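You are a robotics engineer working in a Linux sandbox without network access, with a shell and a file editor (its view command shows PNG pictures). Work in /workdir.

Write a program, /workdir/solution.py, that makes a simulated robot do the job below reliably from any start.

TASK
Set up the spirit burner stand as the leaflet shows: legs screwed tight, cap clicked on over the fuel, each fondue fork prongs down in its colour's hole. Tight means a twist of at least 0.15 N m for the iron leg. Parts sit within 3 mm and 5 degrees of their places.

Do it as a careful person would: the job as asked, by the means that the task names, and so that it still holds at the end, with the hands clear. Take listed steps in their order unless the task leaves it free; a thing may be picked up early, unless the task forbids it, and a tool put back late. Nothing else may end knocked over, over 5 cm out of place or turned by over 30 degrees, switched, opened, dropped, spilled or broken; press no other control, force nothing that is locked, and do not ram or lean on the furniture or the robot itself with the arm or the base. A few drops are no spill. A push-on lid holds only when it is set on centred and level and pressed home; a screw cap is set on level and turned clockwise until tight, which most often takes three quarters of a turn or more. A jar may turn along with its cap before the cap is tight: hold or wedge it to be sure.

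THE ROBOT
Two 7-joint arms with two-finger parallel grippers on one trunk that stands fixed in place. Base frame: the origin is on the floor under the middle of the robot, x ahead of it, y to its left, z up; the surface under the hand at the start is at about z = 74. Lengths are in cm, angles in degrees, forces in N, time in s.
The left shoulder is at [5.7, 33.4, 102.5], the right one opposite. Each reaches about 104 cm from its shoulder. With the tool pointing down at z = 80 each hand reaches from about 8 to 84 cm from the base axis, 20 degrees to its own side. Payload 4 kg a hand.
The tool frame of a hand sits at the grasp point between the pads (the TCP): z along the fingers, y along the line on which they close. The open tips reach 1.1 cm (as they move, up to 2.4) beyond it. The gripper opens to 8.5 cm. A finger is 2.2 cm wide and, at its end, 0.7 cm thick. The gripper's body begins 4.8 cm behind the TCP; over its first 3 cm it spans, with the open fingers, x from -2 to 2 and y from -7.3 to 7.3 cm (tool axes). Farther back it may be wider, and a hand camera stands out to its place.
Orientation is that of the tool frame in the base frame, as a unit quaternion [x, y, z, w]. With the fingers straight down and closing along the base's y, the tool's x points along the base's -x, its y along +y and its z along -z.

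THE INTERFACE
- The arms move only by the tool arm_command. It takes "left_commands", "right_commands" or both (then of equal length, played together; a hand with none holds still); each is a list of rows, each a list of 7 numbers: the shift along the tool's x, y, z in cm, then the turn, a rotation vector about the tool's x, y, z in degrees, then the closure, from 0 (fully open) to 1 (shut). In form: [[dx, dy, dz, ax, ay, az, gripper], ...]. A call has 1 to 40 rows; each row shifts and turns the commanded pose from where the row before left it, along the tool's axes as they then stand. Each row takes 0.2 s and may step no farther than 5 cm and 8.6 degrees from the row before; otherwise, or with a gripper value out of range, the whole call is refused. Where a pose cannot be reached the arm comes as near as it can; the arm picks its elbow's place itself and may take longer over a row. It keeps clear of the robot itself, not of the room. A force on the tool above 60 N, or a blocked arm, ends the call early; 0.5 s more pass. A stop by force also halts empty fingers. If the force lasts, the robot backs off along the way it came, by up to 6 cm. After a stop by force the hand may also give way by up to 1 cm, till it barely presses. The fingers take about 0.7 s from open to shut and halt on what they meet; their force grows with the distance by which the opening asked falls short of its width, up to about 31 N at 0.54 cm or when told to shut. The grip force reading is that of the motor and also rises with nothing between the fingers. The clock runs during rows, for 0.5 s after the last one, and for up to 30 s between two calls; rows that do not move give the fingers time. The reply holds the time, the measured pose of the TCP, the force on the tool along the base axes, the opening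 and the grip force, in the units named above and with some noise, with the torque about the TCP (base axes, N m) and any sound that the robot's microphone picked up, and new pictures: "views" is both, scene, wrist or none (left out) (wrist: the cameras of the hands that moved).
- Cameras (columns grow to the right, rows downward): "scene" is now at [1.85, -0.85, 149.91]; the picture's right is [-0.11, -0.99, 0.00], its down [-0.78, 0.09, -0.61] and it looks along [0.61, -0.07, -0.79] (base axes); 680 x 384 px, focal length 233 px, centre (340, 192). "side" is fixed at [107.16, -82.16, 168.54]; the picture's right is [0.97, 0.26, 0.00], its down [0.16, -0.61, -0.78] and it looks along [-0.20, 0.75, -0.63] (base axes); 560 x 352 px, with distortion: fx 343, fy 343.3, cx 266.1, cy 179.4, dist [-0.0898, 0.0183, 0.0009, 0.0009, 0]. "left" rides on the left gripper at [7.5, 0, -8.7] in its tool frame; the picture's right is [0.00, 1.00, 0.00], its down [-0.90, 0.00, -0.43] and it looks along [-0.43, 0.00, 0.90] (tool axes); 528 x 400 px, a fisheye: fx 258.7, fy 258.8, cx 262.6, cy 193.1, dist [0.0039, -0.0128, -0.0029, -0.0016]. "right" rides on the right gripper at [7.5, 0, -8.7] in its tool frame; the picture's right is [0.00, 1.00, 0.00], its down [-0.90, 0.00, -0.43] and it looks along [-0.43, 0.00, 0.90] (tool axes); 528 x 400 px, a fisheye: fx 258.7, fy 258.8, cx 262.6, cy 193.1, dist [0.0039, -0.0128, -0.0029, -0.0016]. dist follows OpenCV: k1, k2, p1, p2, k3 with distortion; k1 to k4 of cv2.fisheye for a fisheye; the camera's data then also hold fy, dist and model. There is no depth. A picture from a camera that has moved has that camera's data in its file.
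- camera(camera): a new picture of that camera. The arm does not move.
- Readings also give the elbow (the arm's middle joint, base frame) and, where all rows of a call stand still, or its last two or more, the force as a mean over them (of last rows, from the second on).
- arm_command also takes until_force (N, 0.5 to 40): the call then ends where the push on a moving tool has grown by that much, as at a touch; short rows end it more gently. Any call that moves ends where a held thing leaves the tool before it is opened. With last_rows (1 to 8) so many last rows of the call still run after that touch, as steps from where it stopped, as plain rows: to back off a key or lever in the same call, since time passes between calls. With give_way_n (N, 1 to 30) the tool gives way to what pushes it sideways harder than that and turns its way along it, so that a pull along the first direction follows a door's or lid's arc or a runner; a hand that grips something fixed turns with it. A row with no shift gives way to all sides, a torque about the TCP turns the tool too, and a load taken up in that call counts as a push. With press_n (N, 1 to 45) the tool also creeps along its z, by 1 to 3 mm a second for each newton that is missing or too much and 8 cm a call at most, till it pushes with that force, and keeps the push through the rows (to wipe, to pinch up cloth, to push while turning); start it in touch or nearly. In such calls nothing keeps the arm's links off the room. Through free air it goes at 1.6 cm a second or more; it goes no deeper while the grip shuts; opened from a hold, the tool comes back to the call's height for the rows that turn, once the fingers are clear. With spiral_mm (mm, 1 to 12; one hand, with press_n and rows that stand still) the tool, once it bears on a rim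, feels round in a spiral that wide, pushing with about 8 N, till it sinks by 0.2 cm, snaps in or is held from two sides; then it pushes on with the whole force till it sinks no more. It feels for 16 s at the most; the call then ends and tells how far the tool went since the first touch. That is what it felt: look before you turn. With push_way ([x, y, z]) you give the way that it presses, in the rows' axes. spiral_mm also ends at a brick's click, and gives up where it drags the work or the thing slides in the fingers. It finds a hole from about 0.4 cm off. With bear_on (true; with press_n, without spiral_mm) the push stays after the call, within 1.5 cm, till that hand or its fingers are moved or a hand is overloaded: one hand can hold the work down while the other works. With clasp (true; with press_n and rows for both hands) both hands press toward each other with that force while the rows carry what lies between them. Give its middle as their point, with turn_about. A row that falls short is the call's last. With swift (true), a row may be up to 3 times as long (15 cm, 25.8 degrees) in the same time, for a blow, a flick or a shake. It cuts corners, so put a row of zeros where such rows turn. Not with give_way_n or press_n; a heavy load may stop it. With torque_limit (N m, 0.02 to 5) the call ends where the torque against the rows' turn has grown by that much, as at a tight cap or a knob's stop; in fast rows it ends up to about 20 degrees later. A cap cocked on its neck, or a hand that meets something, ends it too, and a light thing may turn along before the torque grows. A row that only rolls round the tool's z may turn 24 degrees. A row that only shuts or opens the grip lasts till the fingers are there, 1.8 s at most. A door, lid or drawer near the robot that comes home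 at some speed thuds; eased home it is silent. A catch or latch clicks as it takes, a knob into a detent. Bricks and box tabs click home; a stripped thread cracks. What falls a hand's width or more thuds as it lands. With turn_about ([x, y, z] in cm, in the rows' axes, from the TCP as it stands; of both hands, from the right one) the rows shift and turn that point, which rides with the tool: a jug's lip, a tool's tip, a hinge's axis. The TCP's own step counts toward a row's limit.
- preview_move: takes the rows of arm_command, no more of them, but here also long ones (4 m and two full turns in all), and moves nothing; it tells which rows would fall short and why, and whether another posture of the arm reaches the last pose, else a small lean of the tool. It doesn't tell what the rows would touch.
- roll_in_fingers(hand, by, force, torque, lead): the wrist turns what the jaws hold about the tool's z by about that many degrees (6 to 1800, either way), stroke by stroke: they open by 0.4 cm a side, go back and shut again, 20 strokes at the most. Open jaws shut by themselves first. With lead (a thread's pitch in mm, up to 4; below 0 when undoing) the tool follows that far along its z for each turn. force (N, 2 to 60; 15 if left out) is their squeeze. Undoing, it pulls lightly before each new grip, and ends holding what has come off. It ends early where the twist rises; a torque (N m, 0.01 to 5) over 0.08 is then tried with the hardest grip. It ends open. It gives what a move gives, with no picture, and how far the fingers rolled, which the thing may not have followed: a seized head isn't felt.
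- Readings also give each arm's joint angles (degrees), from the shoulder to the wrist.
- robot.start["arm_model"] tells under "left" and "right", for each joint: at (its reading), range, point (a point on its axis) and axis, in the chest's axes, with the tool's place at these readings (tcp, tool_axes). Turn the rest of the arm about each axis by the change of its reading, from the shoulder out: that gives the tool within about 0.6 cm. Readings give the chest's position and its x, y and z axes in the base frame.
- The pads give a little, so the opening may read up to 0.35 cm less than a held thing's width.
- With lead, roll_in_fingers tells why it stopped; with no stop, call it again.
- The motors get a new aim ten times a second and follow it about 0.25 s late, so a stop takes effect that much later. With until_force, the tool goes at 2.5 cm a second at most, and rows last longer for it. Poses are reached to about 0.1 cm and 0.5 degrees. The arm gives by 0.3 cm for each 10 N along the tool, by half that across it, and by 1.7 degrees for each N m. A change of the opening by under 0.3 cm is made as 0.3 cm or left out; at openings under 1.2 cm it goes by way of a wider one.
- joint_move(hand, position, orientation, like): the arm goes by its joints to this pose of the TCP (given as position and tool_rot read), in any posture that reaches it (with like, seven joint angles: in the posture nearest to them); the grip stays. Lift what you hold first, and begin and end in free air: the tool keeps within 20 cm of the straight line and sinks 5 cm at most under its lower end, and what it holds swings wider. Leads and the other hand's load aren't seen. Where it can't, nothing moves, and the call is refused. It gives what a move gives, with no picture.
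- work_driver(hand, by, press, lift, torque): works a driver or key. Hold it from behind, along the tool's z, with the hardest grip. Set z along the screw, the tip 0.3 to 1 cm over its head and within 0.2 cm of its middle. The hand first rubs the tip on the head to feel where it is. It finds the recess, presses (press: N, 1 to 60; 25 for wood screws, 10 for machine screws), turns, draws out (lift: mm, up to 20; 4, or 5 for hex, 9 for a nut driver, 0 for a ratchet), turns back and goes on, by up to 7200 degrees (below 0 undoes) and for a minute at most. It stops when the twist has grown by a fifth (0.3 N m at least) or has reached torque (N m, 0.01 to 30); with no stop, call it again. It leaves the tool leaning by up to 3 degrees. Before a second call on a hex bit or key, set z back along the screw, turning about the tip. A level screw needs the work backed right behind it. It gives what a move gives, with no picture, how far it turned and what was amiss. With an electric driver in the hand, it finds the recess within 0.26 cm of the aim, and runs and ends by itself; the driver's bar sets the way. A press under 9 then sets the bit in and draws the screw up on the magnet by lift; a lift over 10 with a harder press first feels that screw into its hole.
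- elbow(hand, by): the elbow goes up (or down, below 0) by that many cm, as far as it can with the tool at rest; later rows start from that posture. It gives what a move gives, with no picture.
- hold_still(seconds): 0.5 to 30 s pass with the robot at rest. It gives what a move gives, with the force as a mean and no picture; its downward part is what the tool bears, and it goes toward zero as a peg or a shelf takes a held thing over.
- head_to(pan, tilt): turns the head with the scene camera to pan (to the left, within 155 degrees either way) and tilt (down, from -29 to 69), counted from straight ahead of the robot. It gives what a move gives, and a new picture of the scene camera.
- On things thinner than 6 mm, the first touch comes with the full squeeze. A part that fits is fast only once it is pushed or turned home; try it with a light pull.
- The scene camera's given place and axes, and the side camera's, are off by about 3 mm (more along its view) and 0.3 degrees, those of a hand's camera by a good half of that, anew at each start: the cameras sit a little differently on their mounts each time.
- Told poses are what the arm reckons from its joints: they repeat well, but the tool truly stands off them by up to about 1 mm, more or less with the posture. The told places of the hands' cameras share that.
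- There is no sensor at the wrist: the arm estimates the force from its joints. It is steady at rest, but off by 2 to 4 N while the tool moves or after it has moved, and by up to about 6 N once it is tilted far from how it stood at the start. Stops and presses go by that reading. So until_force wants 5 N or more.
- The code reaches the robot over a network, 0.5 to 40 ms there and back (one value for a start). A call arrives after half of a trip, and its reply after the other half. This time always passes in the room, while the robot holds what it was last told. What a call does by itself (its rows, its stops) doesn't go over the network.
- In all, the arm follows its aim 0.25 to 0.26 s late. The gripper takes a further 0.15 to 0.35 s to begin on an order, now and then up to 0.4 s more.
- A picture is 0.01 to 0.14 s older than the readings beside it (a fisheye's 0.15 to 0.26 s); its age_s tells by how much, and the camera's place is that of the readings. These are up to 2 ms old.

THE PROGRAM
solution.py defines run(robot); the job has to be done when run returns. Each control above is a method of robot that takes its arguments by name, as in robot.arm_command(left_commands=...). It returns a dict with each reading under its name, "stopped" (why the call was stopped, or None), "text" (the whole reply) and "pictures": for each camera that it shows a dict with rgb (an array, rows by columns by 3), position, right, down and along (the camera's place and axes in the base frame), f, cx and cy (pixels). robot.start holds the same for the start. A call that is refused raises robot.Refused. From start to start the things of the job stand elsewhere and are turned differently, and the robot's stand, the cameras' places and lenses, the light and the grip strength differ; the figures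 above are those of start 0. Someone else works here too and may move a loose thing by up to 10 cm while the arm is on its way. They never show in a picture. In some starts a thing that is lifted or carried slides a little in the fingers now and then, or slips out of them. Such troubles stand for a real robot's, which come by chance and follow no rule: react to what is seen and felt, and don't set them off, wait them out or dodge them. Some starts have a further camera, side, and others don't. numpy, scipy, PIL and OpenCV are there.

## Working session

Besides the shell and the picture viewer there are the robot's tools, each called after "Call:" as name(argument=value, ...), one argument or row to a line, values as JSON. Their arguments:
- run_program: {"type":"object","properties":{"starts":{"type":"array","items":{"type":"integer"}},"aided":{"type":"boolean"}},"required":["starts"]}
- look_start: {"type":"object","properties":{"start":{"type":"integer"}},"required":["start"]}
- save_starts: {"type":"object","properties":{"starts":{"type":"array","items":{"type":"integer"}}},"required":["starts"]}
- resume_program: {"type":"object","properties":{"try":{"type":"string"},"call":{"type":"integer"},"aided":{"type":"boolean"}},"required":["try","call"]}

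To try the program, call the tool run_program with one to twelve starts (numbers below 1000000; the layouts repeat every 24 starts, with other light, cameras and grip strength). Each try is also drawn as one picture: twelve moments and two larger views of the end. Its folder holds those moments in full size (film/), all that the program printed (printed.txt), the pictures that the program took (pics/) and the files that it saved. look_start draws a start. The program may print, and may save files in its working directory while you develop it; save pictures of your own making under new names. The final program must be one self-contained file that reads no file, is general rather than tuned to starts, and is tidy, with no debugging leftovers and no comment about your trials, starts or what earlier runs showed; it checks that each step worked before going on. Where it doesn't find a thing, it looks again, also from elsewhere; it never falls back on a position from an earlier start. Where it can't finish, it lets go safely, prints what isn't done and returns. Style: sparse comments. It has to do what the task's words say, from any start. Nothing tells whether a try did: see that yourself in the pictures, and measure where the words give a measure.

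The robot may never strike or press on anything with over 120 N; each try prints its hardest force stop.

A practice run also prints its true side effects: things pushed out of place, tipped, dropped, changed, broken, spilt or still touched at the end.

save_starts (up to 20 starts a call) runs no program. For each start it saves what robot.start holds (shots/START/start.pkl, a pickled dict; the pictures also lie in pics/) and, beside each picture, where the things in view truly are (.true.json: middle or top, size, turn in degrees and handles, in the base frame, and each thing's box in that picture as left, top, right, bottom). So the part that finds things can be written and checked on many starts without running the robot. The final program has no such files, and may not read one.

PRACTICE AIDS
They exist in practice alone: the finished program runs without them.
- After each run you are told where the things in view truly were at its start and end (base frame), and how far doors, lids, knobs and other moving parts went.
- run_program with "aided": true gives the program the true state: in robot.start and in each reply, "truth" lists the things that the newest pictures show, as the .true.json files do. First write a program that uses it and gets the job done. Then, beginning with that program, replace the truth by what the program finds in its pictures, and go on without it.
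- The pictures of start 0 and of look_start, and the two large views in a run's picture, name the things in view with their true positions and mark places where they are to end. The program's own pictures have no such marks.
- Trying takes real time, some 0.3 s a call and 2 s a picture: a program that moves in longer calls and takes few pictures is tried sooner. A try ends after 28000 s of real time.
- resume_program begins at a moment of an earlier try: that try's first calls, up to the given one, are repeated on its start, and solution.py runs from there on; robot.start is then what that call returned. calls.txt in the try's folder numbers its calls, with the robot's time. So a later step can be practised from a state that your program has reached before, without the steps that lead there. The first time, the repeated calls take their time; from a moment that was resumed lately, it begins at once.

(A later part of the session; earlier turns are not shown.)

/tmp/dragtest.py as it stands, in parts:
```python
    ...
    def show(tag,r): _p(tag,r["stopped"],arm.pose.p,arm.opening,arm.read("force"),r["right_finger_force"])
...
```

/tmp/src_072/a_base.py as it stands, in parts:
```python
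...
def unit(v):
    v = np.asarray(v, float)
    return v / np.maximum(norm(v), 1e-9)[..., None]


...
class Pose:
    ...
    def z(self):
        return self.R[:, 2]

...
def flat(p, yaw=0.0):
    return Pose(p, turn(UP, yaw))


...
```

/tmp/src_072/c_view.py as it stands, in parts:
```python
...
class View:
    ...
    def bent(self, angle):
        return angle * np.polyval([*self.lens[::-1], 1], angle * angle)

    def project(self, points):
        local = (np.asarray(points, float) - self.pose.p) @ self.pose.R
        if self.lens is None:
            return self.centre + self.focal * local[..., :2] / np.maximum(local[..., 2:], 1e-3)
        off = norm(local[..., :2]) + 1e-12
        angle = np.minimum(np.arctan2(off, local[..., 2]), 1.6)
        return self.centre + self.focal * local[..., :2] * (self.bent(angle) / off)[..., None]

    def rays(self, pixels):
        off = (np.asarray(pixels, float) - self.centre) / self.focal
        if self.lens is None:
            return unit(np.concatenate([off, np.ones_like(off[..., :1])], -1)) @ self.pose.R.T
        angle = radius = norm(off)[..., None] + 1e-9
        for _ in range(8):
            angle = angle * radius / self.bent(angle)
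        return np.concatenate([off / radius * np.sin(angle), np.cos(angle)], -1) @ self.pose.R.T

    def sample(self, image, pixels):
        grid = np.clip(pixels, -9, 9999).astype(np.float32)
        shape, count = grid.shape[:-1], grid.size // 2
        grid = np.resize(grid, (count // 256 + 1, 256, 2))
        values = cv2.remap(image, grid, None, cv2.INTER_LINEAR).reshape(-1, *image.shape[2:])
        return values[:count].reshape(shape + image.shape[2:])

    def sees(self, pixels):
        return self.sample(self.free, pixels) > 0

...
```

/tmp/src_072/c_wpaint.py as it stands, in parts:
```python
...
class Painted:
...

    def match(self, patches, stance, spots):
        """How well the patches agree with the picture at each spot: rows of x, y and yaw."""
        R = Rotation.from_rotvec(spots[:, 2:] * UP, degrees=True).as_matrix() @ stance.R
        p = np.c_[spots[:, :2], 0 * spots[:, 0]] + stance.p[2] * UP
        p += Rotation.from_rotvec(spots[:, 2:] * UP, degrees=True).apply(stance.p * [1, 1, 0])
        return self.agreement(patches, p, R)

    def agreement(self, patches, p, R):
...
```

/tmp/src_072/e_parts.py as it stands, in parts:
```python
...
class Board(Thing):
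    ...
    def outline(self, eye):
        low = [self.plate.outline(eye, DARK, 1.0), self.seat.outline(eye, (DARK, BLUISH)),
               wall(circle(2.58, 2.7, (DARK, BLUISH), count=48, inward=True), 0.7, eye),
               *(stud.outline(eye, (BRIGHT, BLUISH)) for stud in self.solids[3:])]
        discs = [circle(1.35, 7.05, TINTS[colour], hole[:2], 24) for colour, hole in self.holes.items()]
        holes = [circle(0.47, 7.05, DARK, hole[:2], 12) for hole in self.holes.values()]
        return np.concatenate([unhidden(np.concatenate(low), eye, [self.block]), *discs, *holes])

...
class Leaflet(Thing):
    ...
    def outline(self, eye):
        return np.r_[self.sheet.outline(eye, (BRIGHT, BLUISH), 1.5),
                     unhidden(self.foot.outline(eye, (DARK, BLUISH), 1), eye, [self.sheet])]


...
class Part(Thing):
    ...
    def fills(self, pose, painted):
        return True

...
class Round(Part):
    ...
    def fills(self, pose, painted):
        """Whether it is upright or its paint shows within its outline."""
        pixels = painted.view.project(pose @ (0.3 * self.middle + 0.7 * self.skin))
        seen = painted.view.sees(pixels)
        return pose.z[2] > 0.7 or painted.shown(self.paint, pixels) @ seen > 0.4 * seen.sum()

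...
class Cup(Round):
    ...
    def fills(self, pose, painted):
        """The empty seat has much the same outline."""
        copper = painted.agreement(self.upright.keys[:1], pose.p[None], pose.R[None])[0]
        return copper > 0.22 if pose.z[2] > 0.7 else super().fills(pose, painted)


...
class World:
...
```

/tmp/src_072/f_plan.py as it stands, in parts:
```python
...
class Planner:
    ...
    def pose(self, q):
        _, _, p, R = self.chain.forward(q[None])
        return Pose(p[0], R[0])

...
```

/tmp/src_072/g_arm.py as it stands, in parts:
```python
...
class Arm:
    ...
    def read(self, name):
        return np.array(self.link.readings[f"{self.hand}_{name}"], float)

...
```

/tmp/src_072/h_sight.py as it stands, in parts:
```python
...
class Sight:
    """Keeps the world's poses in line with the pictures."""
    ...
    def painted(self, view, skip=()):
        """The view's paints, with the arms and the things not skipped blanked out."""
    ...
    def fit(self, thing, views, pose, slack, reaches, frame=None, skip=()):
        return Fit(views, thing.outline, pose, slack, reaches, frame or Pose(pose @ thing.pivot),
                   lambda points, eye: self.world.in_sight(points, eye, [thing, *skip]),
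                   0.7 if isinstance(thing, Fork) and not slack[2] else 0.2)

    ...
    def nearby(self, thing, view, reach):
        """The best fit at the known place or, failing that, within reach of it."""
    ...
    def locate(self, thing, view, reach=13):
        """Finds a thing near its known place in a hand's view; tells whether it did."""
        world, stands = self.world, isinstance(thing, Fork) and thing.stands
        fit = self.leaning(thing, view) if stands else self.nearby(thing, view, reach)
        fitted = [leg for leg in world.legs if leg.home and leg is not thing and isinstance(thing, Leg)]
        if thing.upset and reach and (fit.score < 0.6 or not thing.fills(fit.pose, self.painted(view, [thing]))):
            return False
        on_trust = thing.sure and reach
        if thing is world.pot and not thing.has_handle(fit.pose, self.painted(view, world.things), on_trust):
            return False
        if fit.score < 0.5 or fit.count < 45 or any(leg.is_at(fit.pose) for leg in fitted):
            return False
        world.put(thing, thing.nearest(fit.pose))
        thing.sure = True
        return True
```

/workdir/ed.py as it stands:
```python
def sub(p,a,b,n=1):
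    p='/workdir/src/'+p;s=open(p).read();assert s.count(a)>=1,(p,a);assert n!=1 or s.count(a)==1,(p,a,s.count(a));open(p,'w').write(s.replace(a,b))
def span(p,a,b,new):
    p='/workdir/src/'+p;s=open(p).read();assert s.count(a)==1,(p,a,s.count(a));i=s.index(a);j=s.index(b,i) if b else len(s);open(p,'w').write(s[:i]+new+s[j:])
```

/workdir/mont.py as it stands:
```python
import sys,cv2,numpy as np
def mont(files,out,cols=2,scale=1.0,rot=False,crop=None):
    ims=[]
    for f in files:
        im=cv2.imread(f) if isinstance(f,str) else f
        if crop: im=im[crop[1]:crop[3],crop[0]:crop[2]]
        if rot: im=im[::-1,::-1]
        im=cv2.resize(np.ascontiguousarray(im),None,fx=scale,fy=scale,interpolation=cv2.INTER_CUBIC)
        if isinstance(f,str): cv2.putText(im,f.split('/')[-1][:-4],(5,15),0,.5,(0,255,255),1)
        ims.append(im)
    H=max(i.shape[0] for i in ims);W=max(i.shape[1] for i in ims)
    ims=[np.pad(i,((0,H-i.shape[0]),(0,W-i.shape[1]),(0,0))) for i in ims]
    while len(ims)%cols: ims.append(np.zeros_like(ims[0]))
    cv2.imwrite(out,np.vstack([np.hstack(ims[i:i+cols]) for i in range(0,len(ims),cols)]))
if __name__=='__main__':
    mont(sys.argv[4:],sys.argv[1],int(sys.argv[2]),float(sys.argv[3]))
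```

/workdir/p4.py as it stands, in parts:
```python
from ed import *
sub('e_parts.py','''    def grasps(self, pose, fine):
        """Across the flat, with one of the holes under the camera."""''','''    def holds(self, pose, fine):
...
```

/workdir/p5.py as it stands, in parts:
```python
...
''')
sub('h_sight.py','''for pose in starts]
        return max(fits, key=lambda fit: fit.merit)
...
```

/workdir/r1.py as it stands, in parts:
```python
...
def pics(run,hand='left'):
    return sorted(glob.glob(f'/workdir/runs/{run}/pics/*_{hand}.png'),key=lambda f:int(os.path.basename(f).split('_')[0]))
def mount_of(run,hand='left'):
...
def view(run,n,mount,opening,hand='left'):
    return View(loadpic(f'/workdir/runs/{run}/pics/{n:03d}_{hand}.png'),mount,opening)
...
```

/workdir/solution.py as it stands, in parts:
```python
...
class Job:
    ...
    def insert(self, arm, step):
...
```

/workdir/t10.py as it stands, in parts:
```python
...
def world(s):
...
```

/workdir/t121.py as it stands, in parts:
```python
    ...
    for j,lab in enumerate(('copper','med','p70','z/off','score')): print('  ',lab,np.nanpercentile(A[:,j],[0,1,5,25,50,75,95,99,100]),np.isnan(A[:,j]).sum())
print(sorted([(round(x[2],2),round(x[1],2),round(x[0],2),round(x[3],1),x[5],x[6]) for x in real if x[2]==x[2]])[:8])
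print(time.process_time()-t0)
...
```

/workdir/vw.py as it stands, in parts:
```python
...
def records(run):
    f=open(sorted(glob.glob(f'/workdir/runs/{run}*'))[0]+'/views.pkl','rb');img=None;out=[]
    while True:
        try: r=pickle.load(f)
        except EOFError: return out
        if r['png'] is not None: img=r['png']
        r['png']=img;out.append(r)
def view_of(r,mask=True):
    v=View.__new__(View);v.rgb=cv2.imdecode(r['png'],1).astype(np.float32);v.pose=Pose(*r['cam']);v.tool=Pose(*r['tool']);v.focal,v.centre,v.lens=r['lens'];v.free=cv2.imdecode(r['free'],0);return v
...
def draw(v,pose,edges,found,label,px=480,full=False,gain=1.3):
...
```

View /workdir/v/a.png

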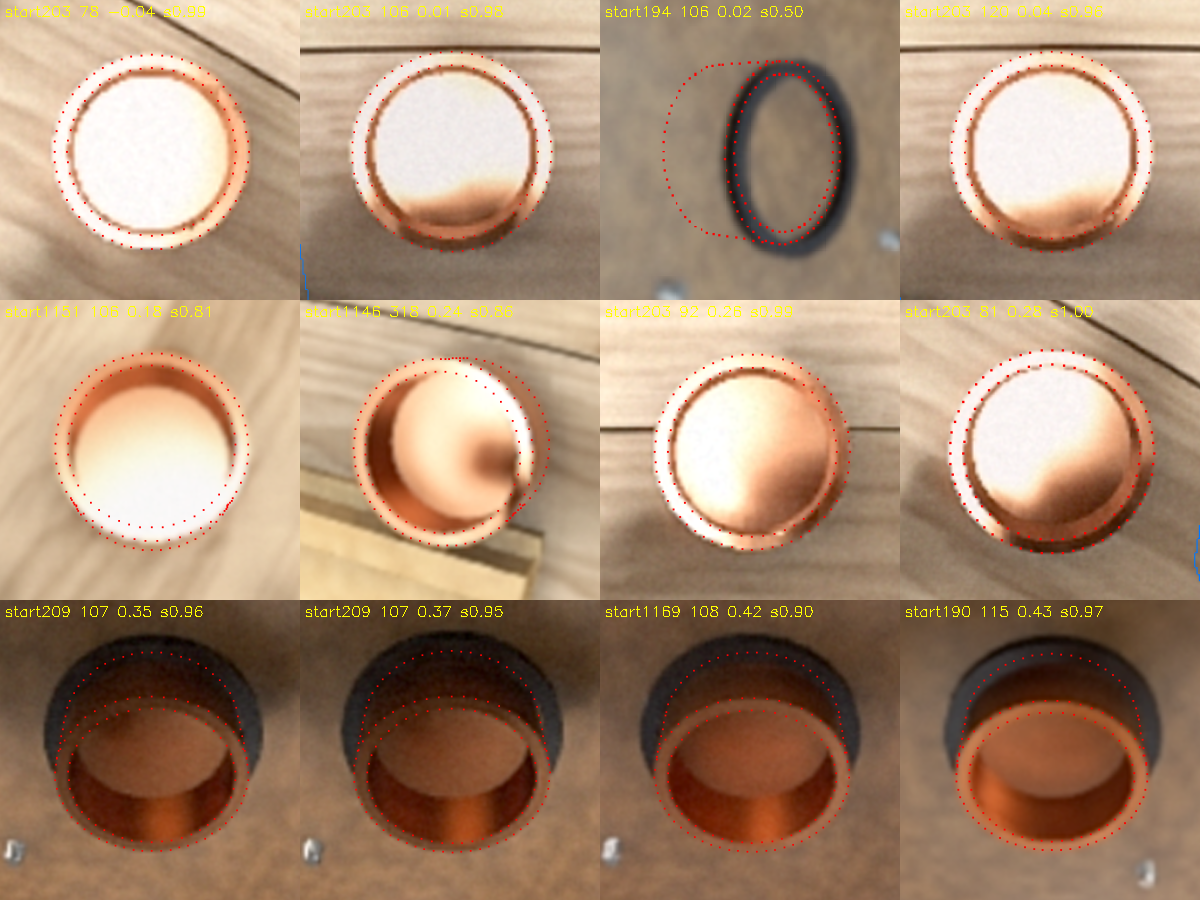

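```bash
cd /workdir && python - <<'EOF'
from ed import *
sub('e_parts.py','''        """The empty seat has much the same outline."""
        copper = painted.agreement(self.upright.keys[:1], pose.p[None], pose.R[None])[0]
        return copper > 0.22 if pose.z[2] > 0.7 else super().fills(pose, painted)
''','''        """The empty seat has much the same outline, but neither gleams nor is redder than the board."""
        if pose.z[2] < 0.7:
            return super().fills(pose, painted)
        (red, _, light), (beside, _, _) = (painted.shade(pose @ points) for _, points, _ in self.upright.keys)
        copper = painted.agreement(self.upright.keys[:1], pose.p[None], pose.R[None])[0]
        return copper > 0.22 and (red > beside + 0.16 or light > -0.1)
''')
sub('c_wpaint.py','''    def match(self, patches, stance, spots):''','''    def shade(self, points):
        """The upper range of each shade over those of the points that show."""
        pixels = self.view.project(points)
        values = self.view.sample(np.dstack(self.shades), pixels)[self.view.sees(pixels)]
        return np.percentile(values, 70, axis=0) if len(values) else np.zeros(3)

    def match(self, patches, stance, spots):''')
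sub('h_sight.py','''        if thing.upset and reach and (fit.score < 0.6 or not thing.fills(fit.pose, self.painted(view, [thing]))):
            return False
        on_trust = thing.sure and reach
''','''        astray, on_trust = thing.upset and reach, thing.sure and reach
        doubted = astray or thing is world.cup and fit.score < 0.78
        if doubted and not thing.fills(fit.pose, self.painted(view, [thing])):
            return False
''')
sub('h_sight.py','''        if fit.score < 0.5 or fit.count < 45 or any(''','''        if fit.score < (0.6 if astray else 0.5) or fit.count < 45 or any(''')
span('c_view.py','    def rays(self, pixels):','    def sample(self, image, pixels):','')
EOF
grep -n "def bent" -A 22 src/c_view.py; sed -n '/def locate/,$p' src/h_sight.py; cat src/*.py | awk 'length>120'
python - <<'EOF'
s=open('/workdir/t121.py').read()
s=s[:s.index("print(sorted([(round(x[2],2)")]
a=s.index("    inner=");b=s.index("real=[]")
s=s[:a]+"""    (red,_,light),(beside,_,_)=(p.shade(pose@pts) for _,pts,_ in cup.upright.keys)
    return float(cup.fills(pose,p)),red-beside,light
"""+s[b:]
s+="""print([(np.round(x[:5],2).tolist(),x[5:]) for x in real if not x[0]]);print([(np.round(x[:5],2).tolist(),x[5:]) for x in fake if x[0]])
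"""
open('/workdir/t122.py','w').write(s)
EOF
python t122.py
```

```text
37:    def bent(self, angle):
38-        return angle * np.polyval([*self.lens[::-1], 1], angle * angle)
39-
40-    def project(self, points):
41-        local = (np.asarray(points, float) - self.pose.p) @ self.pose.R
42-        if self.lens is None:
43-            return self.centre + self.focal * local[..., :2] / np.maximum(local[..., 2:], 1e-3)
44-        off = norm(local[..., :2]) + 1e-12
45-        angle = np.minimum(np.arctan2(off, local[..., 2]), 1.6)
46-        return self.centre + self.focal * local[..., :2] * (self.bent(angle) / off)[..., None]
47-
48-    def sample(self, image, pixels):
49-        grid = np.clip(pixels, -9, 9999).astype(np.float32)
50-        shape, count = grid.shape[:-1], grid.size // 2
51-        grid = np.resize(grid, (count // 256 + 1, 256, 2))
52-        values = cv2.remap(image, grid, None, cv2.INTER_LINEAR).reshape(-1, *image.shape[2:])
53-        return values[:count].reshape(shape + image.shape[2:])
54-
55-    def sees(self, pixels):
56-        return self.sample(self.free, pixels) > 0
57-
58-    def contrast(self, edges, shifts):
59-        """How much the colours differ across each edge, from 0 to 1, for each of the shifts."""
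    def locate(self, thing, view, reach=13):
        """Finds a thing near its known place in a hand's view; tells whether it did."""
        world, stands = self.world, isinstance(thing, Fork) and thing.stands
        fit = self.leaning(thing, view) if stands else self.nearby(thing, view, reach)
        fitted = [leg for leg in world.legs if leg.home and leg is not thing and isinstance(thing, Leg)]
        astray, on_trust = thing.upset and reach, thing.sure and reach
        doubted = astray or thing is world.cup and fit.score < 0.78
        if doubted and not thing.fills(fit.pose, self.painted(view, [thing])):
            return False
        if thing is world.pot and not thing.has_handle(fit.pose, self.painted(view, world.things), on_trust):
            return False
        if fit.score < (0.6 if astray else 0.5) or fit.count < 45 or any(leg.is_at(fit.pose) for leg in fitted):
            return False
        world.put(thing, thing.nearest(fit.pose))
        thing.sure = True
        return True
272 false 96 [ 0.   -0.07 -0.76]
272 false 100 [ 0.    0.01 -0.45]
272 false 105 [ 0.    0.01 -0.69]
272 false 116 [ 0.    0.02 -0.45]
272 false 121 [ 0.   -0.03 -0.82]
272 false 133 [ 0.   -0.01 -0.95]
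272 false 153 [ 0.   -0.03 -0.79]
272 real 60 0.84 [72.456  7.581 74.   ] [ 1.    0.69 -0.23]
272 real 70 0.95 [72.438  7.579 74.   ] [ 1.    1.   -0.85]
272 real 168 0.9 [72.485  7.563 74.   ] [ 1.    0.85 -0.88]
real 403
   copper [0. 1. 1. 1. 1. 1. 1. 1. 1.] 0
   med [0.019 0.321 0.465 0.673 0.751 0.829 0.929 0.988 1.024] 0
   p70 [-2.129 -1.996 -1.887 -1.59  -1.354 -0.99  -0.262  0.162  0.363] 0
   z/off [74. 74. 74. 74. 74. 74. 76. 76. 76.] 0
   score [0.503 0.61  0.807 0.895 0.93  0.951 0.983 1.    1.   ] 0
fake 81
   copper [0. 0. 0. 0. 0. 0. 0. 0. 0.] 0
   med [-0.087 -0.086 -0.073 -0.042 -0.034 -0.024  0.048  0.081  0.084] 0
   p70 [-1.587 -1.511 -1.122 -0.653 -0.438 -0.353 -0.242 -0.215 -0.168] 0
   z/off [0.133 0.34  0.425 0.519 0.558 0.598 1.115 1.202 1.206] 0
   score [0.342 0.383 0.454 0.481 0.504 0.527 0.561 0.574 0.578] 0
[([0.0, 0.02, -0.74, 76.0, 0.5], ('060_start194', 106))]
[]
```

```bash
cd /workdir && awk '$2>=185 && $2<=275' runs/073_start280/calls.txt | awk '{printf "%s:%s:%s ", $1,$2,substr($4,1,4)}'; echo; ls runs/073_start280/pics | grep png | awk -F_ '$1>=125 && $1<=200' | tr '\n' ' '; P=runs/073_start280/pics; python mont.py v/a.png 3 0.7 $P/029_right.png $(ls $P/*.png | awk -F/ '{n=$NF+0; if (n>=145 && n<=200 && $NF !~ /scene/) print}' | head -8)
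```

```text
138:186.4:arm_ 139:187.4:hold 140:187.4:came 141:190.0:join 142:193.1:join 143:194.1:hold 144:194.1:came 145:197.0:arm_ 146:198.0:hold 147:198.0:came 148:199.0:arm_ 149:199.7:arm_ 150:200.4:arm_ 151:201.2:arm_ 152:201.9:arm_ 153:205.9:arm_ 154:207.2:arm_ 155:208.7:arm_ 156:209.7:hold 157:209.7:came 158:212.3:join 159:214.7:join 160:215.7:head 161:215.7:came 162:216.9:head 163:216.9:came 164:218.1:head 165:218.2:came 166:219.9:arm_ 167:222.5:join 168:224.3:join 169:225.3:hold 170:225.4:came 171:227.7:arm_ 172:228.9:join 173:229.9:hold 174:230.0:came 175:232.3:arm_ 176:233.3:hold 177:233.3:came 178:235.3:arm_ 179:236.3:hold 180:236.3:came 181:237.1:arm_ 182:237.8:arm_ 183:238.5:arm_ 184:239.2:arm_ 185:241.1:arm_ 186:243.2:arm_ 187:244.2:hold 188:244.2:came 189:245.9:join 190:247.8:join 191:248.9:hold 192:248.9:came 193:252.2:arm_ 194:253.2:hold 195:253.2:came 196:254.2:arm_ 197:254.9:arm_ 198:255.6:arm_ 199:256.3:arm_ 200:257.0:arm_ 201:260.5:arm_ 202:269.2:arm_ 203:271.3:arm_ 204:272.0:arm_ 205:274.4:arm_ 
126_right.png 137_right.png 141_scene.png 142_scene.png 149_right.png 152_right.png 155_right.png 164_right.png 169_right.png 172_right.png 183_right.png 186_scene.png 187_scene.png 188_scene.png 189_scene.png 190_scene.png 191_scene.png 196_right.png [ WARN:0@0.007] global loadsave.cpp:275 findDecoder imread_('runs/073_start280/pics/029_right.png'): can't open/read file: check file path/integrity
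Traceback (most recent call last):
  File "/workdir/mont.py", line 16, in <module>
    mont(sys.argv[4:],sys.argv[1],int(sys.argv[2]),float(sys.argv[3]))
    ~~~~^^^^^^^^^^^^^^^^^^^^^^^^^^^^^^^^^^^^^^^^^^^^^^^^^^^^^^^^^^^^^^
  File "/workdir/mont.py", line 8, in mont
    im=cv2.resize(np.ascontiguousarray(im),None,fx=scale,fy=scale,interpolation=cv2.INTER_CUBIC)
cv2.error: OpenCV(4.12.0) :-1: error: (-5:Bad argument) in function 'resize'
> Overload resolution failed:
>  - src data type = object is not supported
>  - Expected Ptr<cv::UMat> for argument 'src'
```

View /workdir/v/a.png

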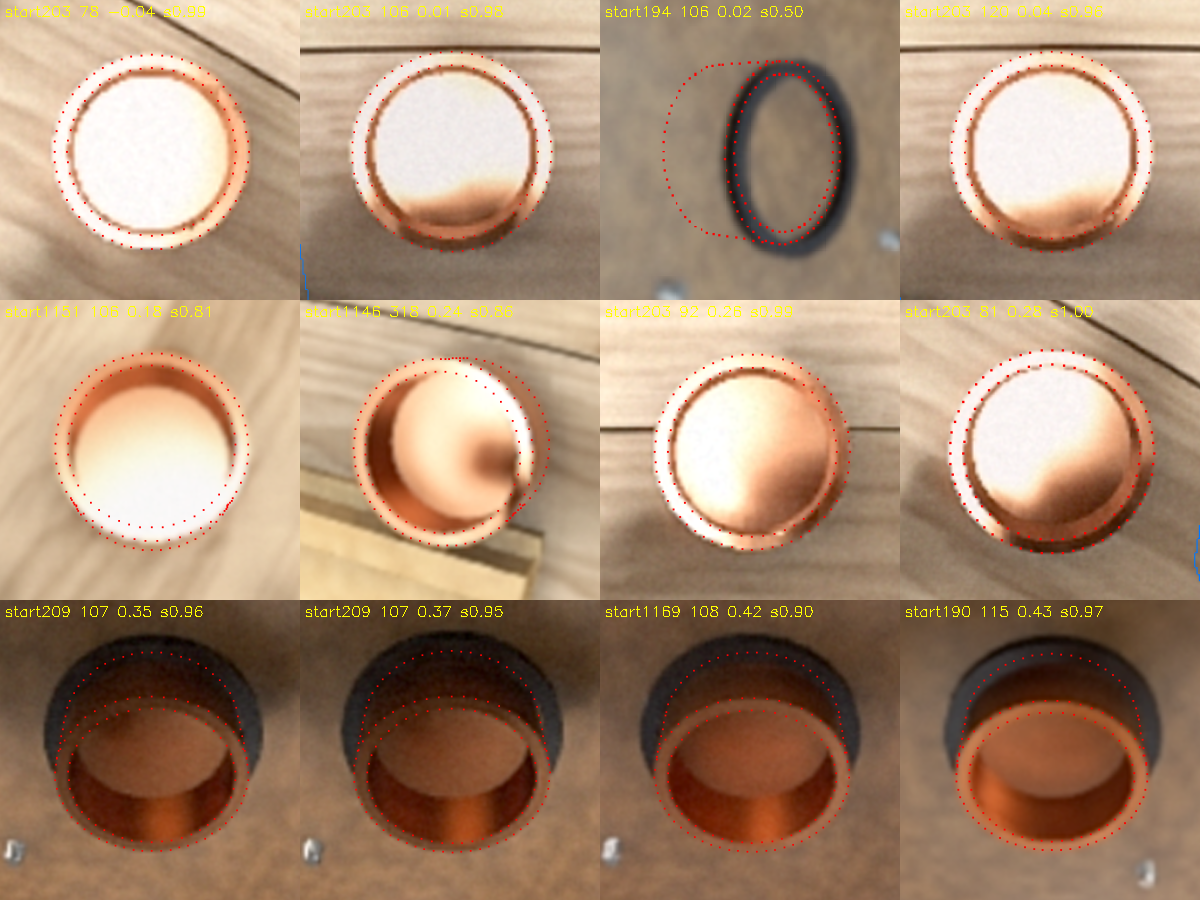

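```bash
cd /workdir && P=runs/073_start280/pics; python mont.py v/a.png 4 0.6 $(ls $P/*.png | awk -F/ '{n=$NF+0; if (n>=16 && n<=62 && $NF !~ /scene/) print}' | head -7) $P/196_right.png; cat > r13.py <<'EOF'
from r1 import *
run='073_start280';m,f,k=mount_of(run,'right');print(k,f.score)
w=World();s=Sight(w);w.leaflet.pose=flat([100,0,74],180)
for f in pics(run,'right')[2:9]+[f'/workdir/runs/{run}/pics/196_right.png']:
    n=int(os.path.basename(f).split('_')[0]);v=view(run,n,m,8.5,'right')
    w.cap.pose=flat([78.5,-42,74]);w.cap.sure=False
    if not v.sees(v.project(w.cap.pose.p[None]))[0]: print(n,'out');continue
    fit=s.nearby(w.cap,v,13);print(n,round(fit.score,2),fit.count,fit.pose.p,fit.pose.z)
EOF
python r13.py
```

```text
8 0.9381188118811881
18 0.95 38 [ 80.114 -42.192  74.   ] [0. 0. 1.]
27 out
33 out
38 0.93 96 [ 77.881 -42.522  74.   ] [-0.  0.  1.]
43 0.92 130 [ 77.747 -42.534  74.   ] [0. 0. 1.]
48 out
51 out
196 0.91 129 [ 77.758 -42.531  74.   ] [-0.  0.  1.]
```

View /workdir/v/a.png

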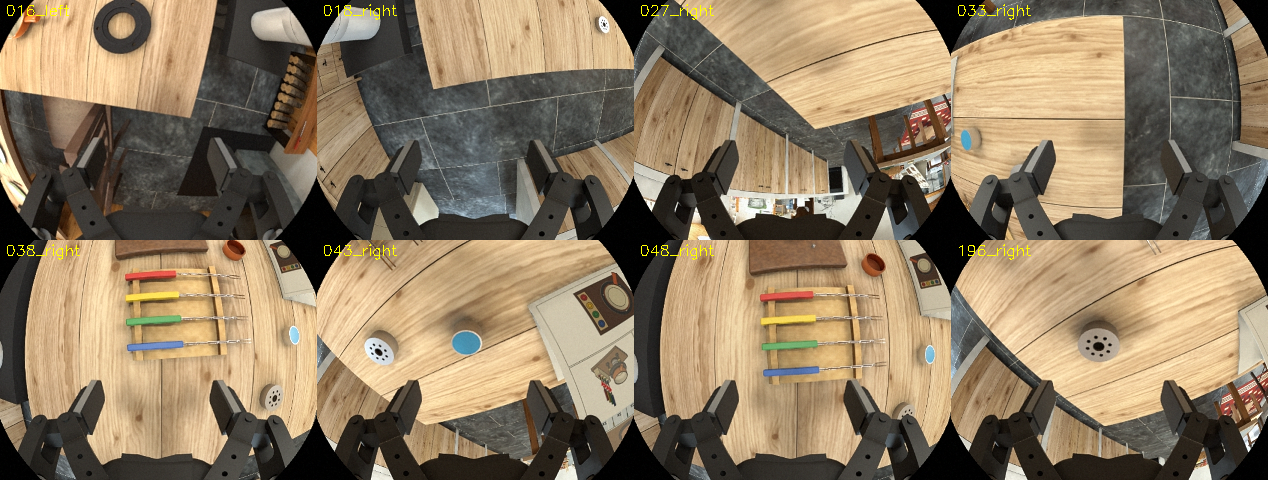

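```bash
cd /workdir && cat > t123.py <<'EOF'
from vw import *
import collections
L=[];cnt=collections.Counter()
for d in sorted(glob.glob('runs/*/views.pkl')):
    run=d.split('/')[1]
    for r in records(run):
        if r['kind']=='locate' and r['name'] in ('burner cup','fuel tin','burner cap') and r['score']>=0.5:
            cnt[r['name']]+=1
            if r['score']<0.68: L.append((r['score'],run,r))
print(cnt,len(L));L.sort(key=lambda x:x[0])
ims=[draw(view_of(r),Pose(*r['pose']),r['edges'],None,f"{r['name'][-3:]} {run[9:]} {r['n']} {s:.2f}",213) for s,run,r in L[:30]]
ims+=[ims[0]*0]*(-len(ims)%6)
cv2.imwrite('v/a.png',np.vstack([np.hstack(ims[i:i+6]) for i in range(0,len(ims),6)]))
EOF
python t123.py
```

```text
Counter({'burner cup': 406, 'fuel tin': 404, 'burner cap': 372}) 19
```

View /workdir/v/a.png

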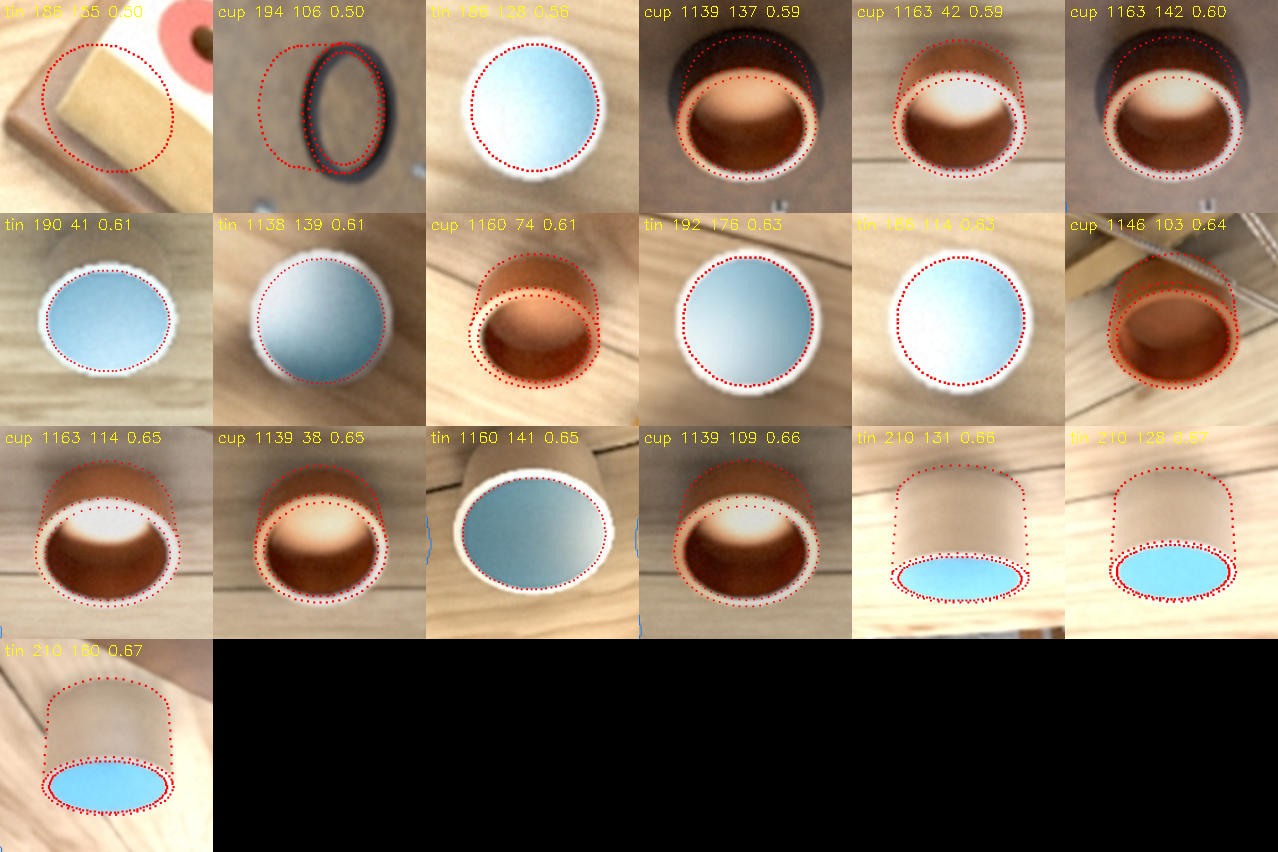

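```bash
cd /workdir && cat > r13.py <<'EOF'
from r1 import *
run='073_start280';m,f,k=mount_of(run,'right')
w=World();s=Sight(w);w.leaflet.pose=flat([100,0,74],180)
v=view(run,27,m,8.5,'right');d=v.pose.R@unit([0,-0.1,1]);p=v.pose.p+d*(76.2-v.pose.p[2])/d[2];print(p)
ims=[]
for n in (27,33):
    v=view(run,n,m,8.5,'right')
    w.cap.pose=flat([p[0],p[1],74]);w.cap.sure=False
    fit=s.nearby(w.cap,v,13);print(n,round(fit.score,2),fit.count,fit.pose.p,fit.pose.z,s.locate(w.cap,v))
EOF
python r13.py
```

```text
[ 90.159 -55.433  76.2  ]
27 0.59 131 [ 99.431 -60.723  74.   ] [-0. -0.  1.] True
33 0.49 108 [ 86.556 -64.727  74.   ] [-0. -0.  1.] False
```

```bash
cd /workdir && python - <<'EOF'
from ed import *
sub('h_sight.py','''        if fit.score < (0.6 if astray else 0.5) or fit.count < 45 or any(''','''        least = 0.6 if astray or thing is world.cap and not thing.sure else 0.5
        if fit.score < least or fit.count < 45 or any(''')
sub('c_view.py','''    def bent(self, angle):
        return angle * np.polyval([*self.lens[::-1], 1], angle * angle)

''','')
sub('c_view.py','''        return self.centre + self.focal * local[..., :2] * (self.bent(angle) / off)[..., None]''','''        bent = angle * np.polyval([*self.lens[::-1], 1], angle * angle)
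        return self.centre + self.focal * local[..., :2] * (bent / off)[..., None]''')
EOF
grep -n "bent" src/*.py; python r13.py; python t122.py | tail -3; cat src/*.py > solution.py; awk 'length>120' solution.py; python -c "
import sys; sys.path.insert(0,'/workdir'); import solution"; rm -rf /tmp/src_074; cp -r src /tmp/src_074; md5sum solution.py
```

```text
src/c_view.py:43:        bent = angle * np.polyval([*self.lens[::-1], 1], angle * angle)
src/c_view.py:44:        return self.centre + self.focal * local[..., :2] * (bent / off)[..., None]
[ 90.159 -55.433  76.2  ]
27 0.59 131 [ 99.431 -60.723  74.   ] [-0. -0.  1.] False
33 0.49 108 [ 86.556 -64.727  74.   ] [-0. -0.  1.] False
   score [0.342 0.383 0.454 0.481 0.504 0.527 0.561 0.574 0.578] 0
[([0.0, 0.02, -0.74, 76.0, 0.5], ('060_start194', 106))]
[]
28bf70f1658d1335abc7a7958a71c5d6  solution.py
```

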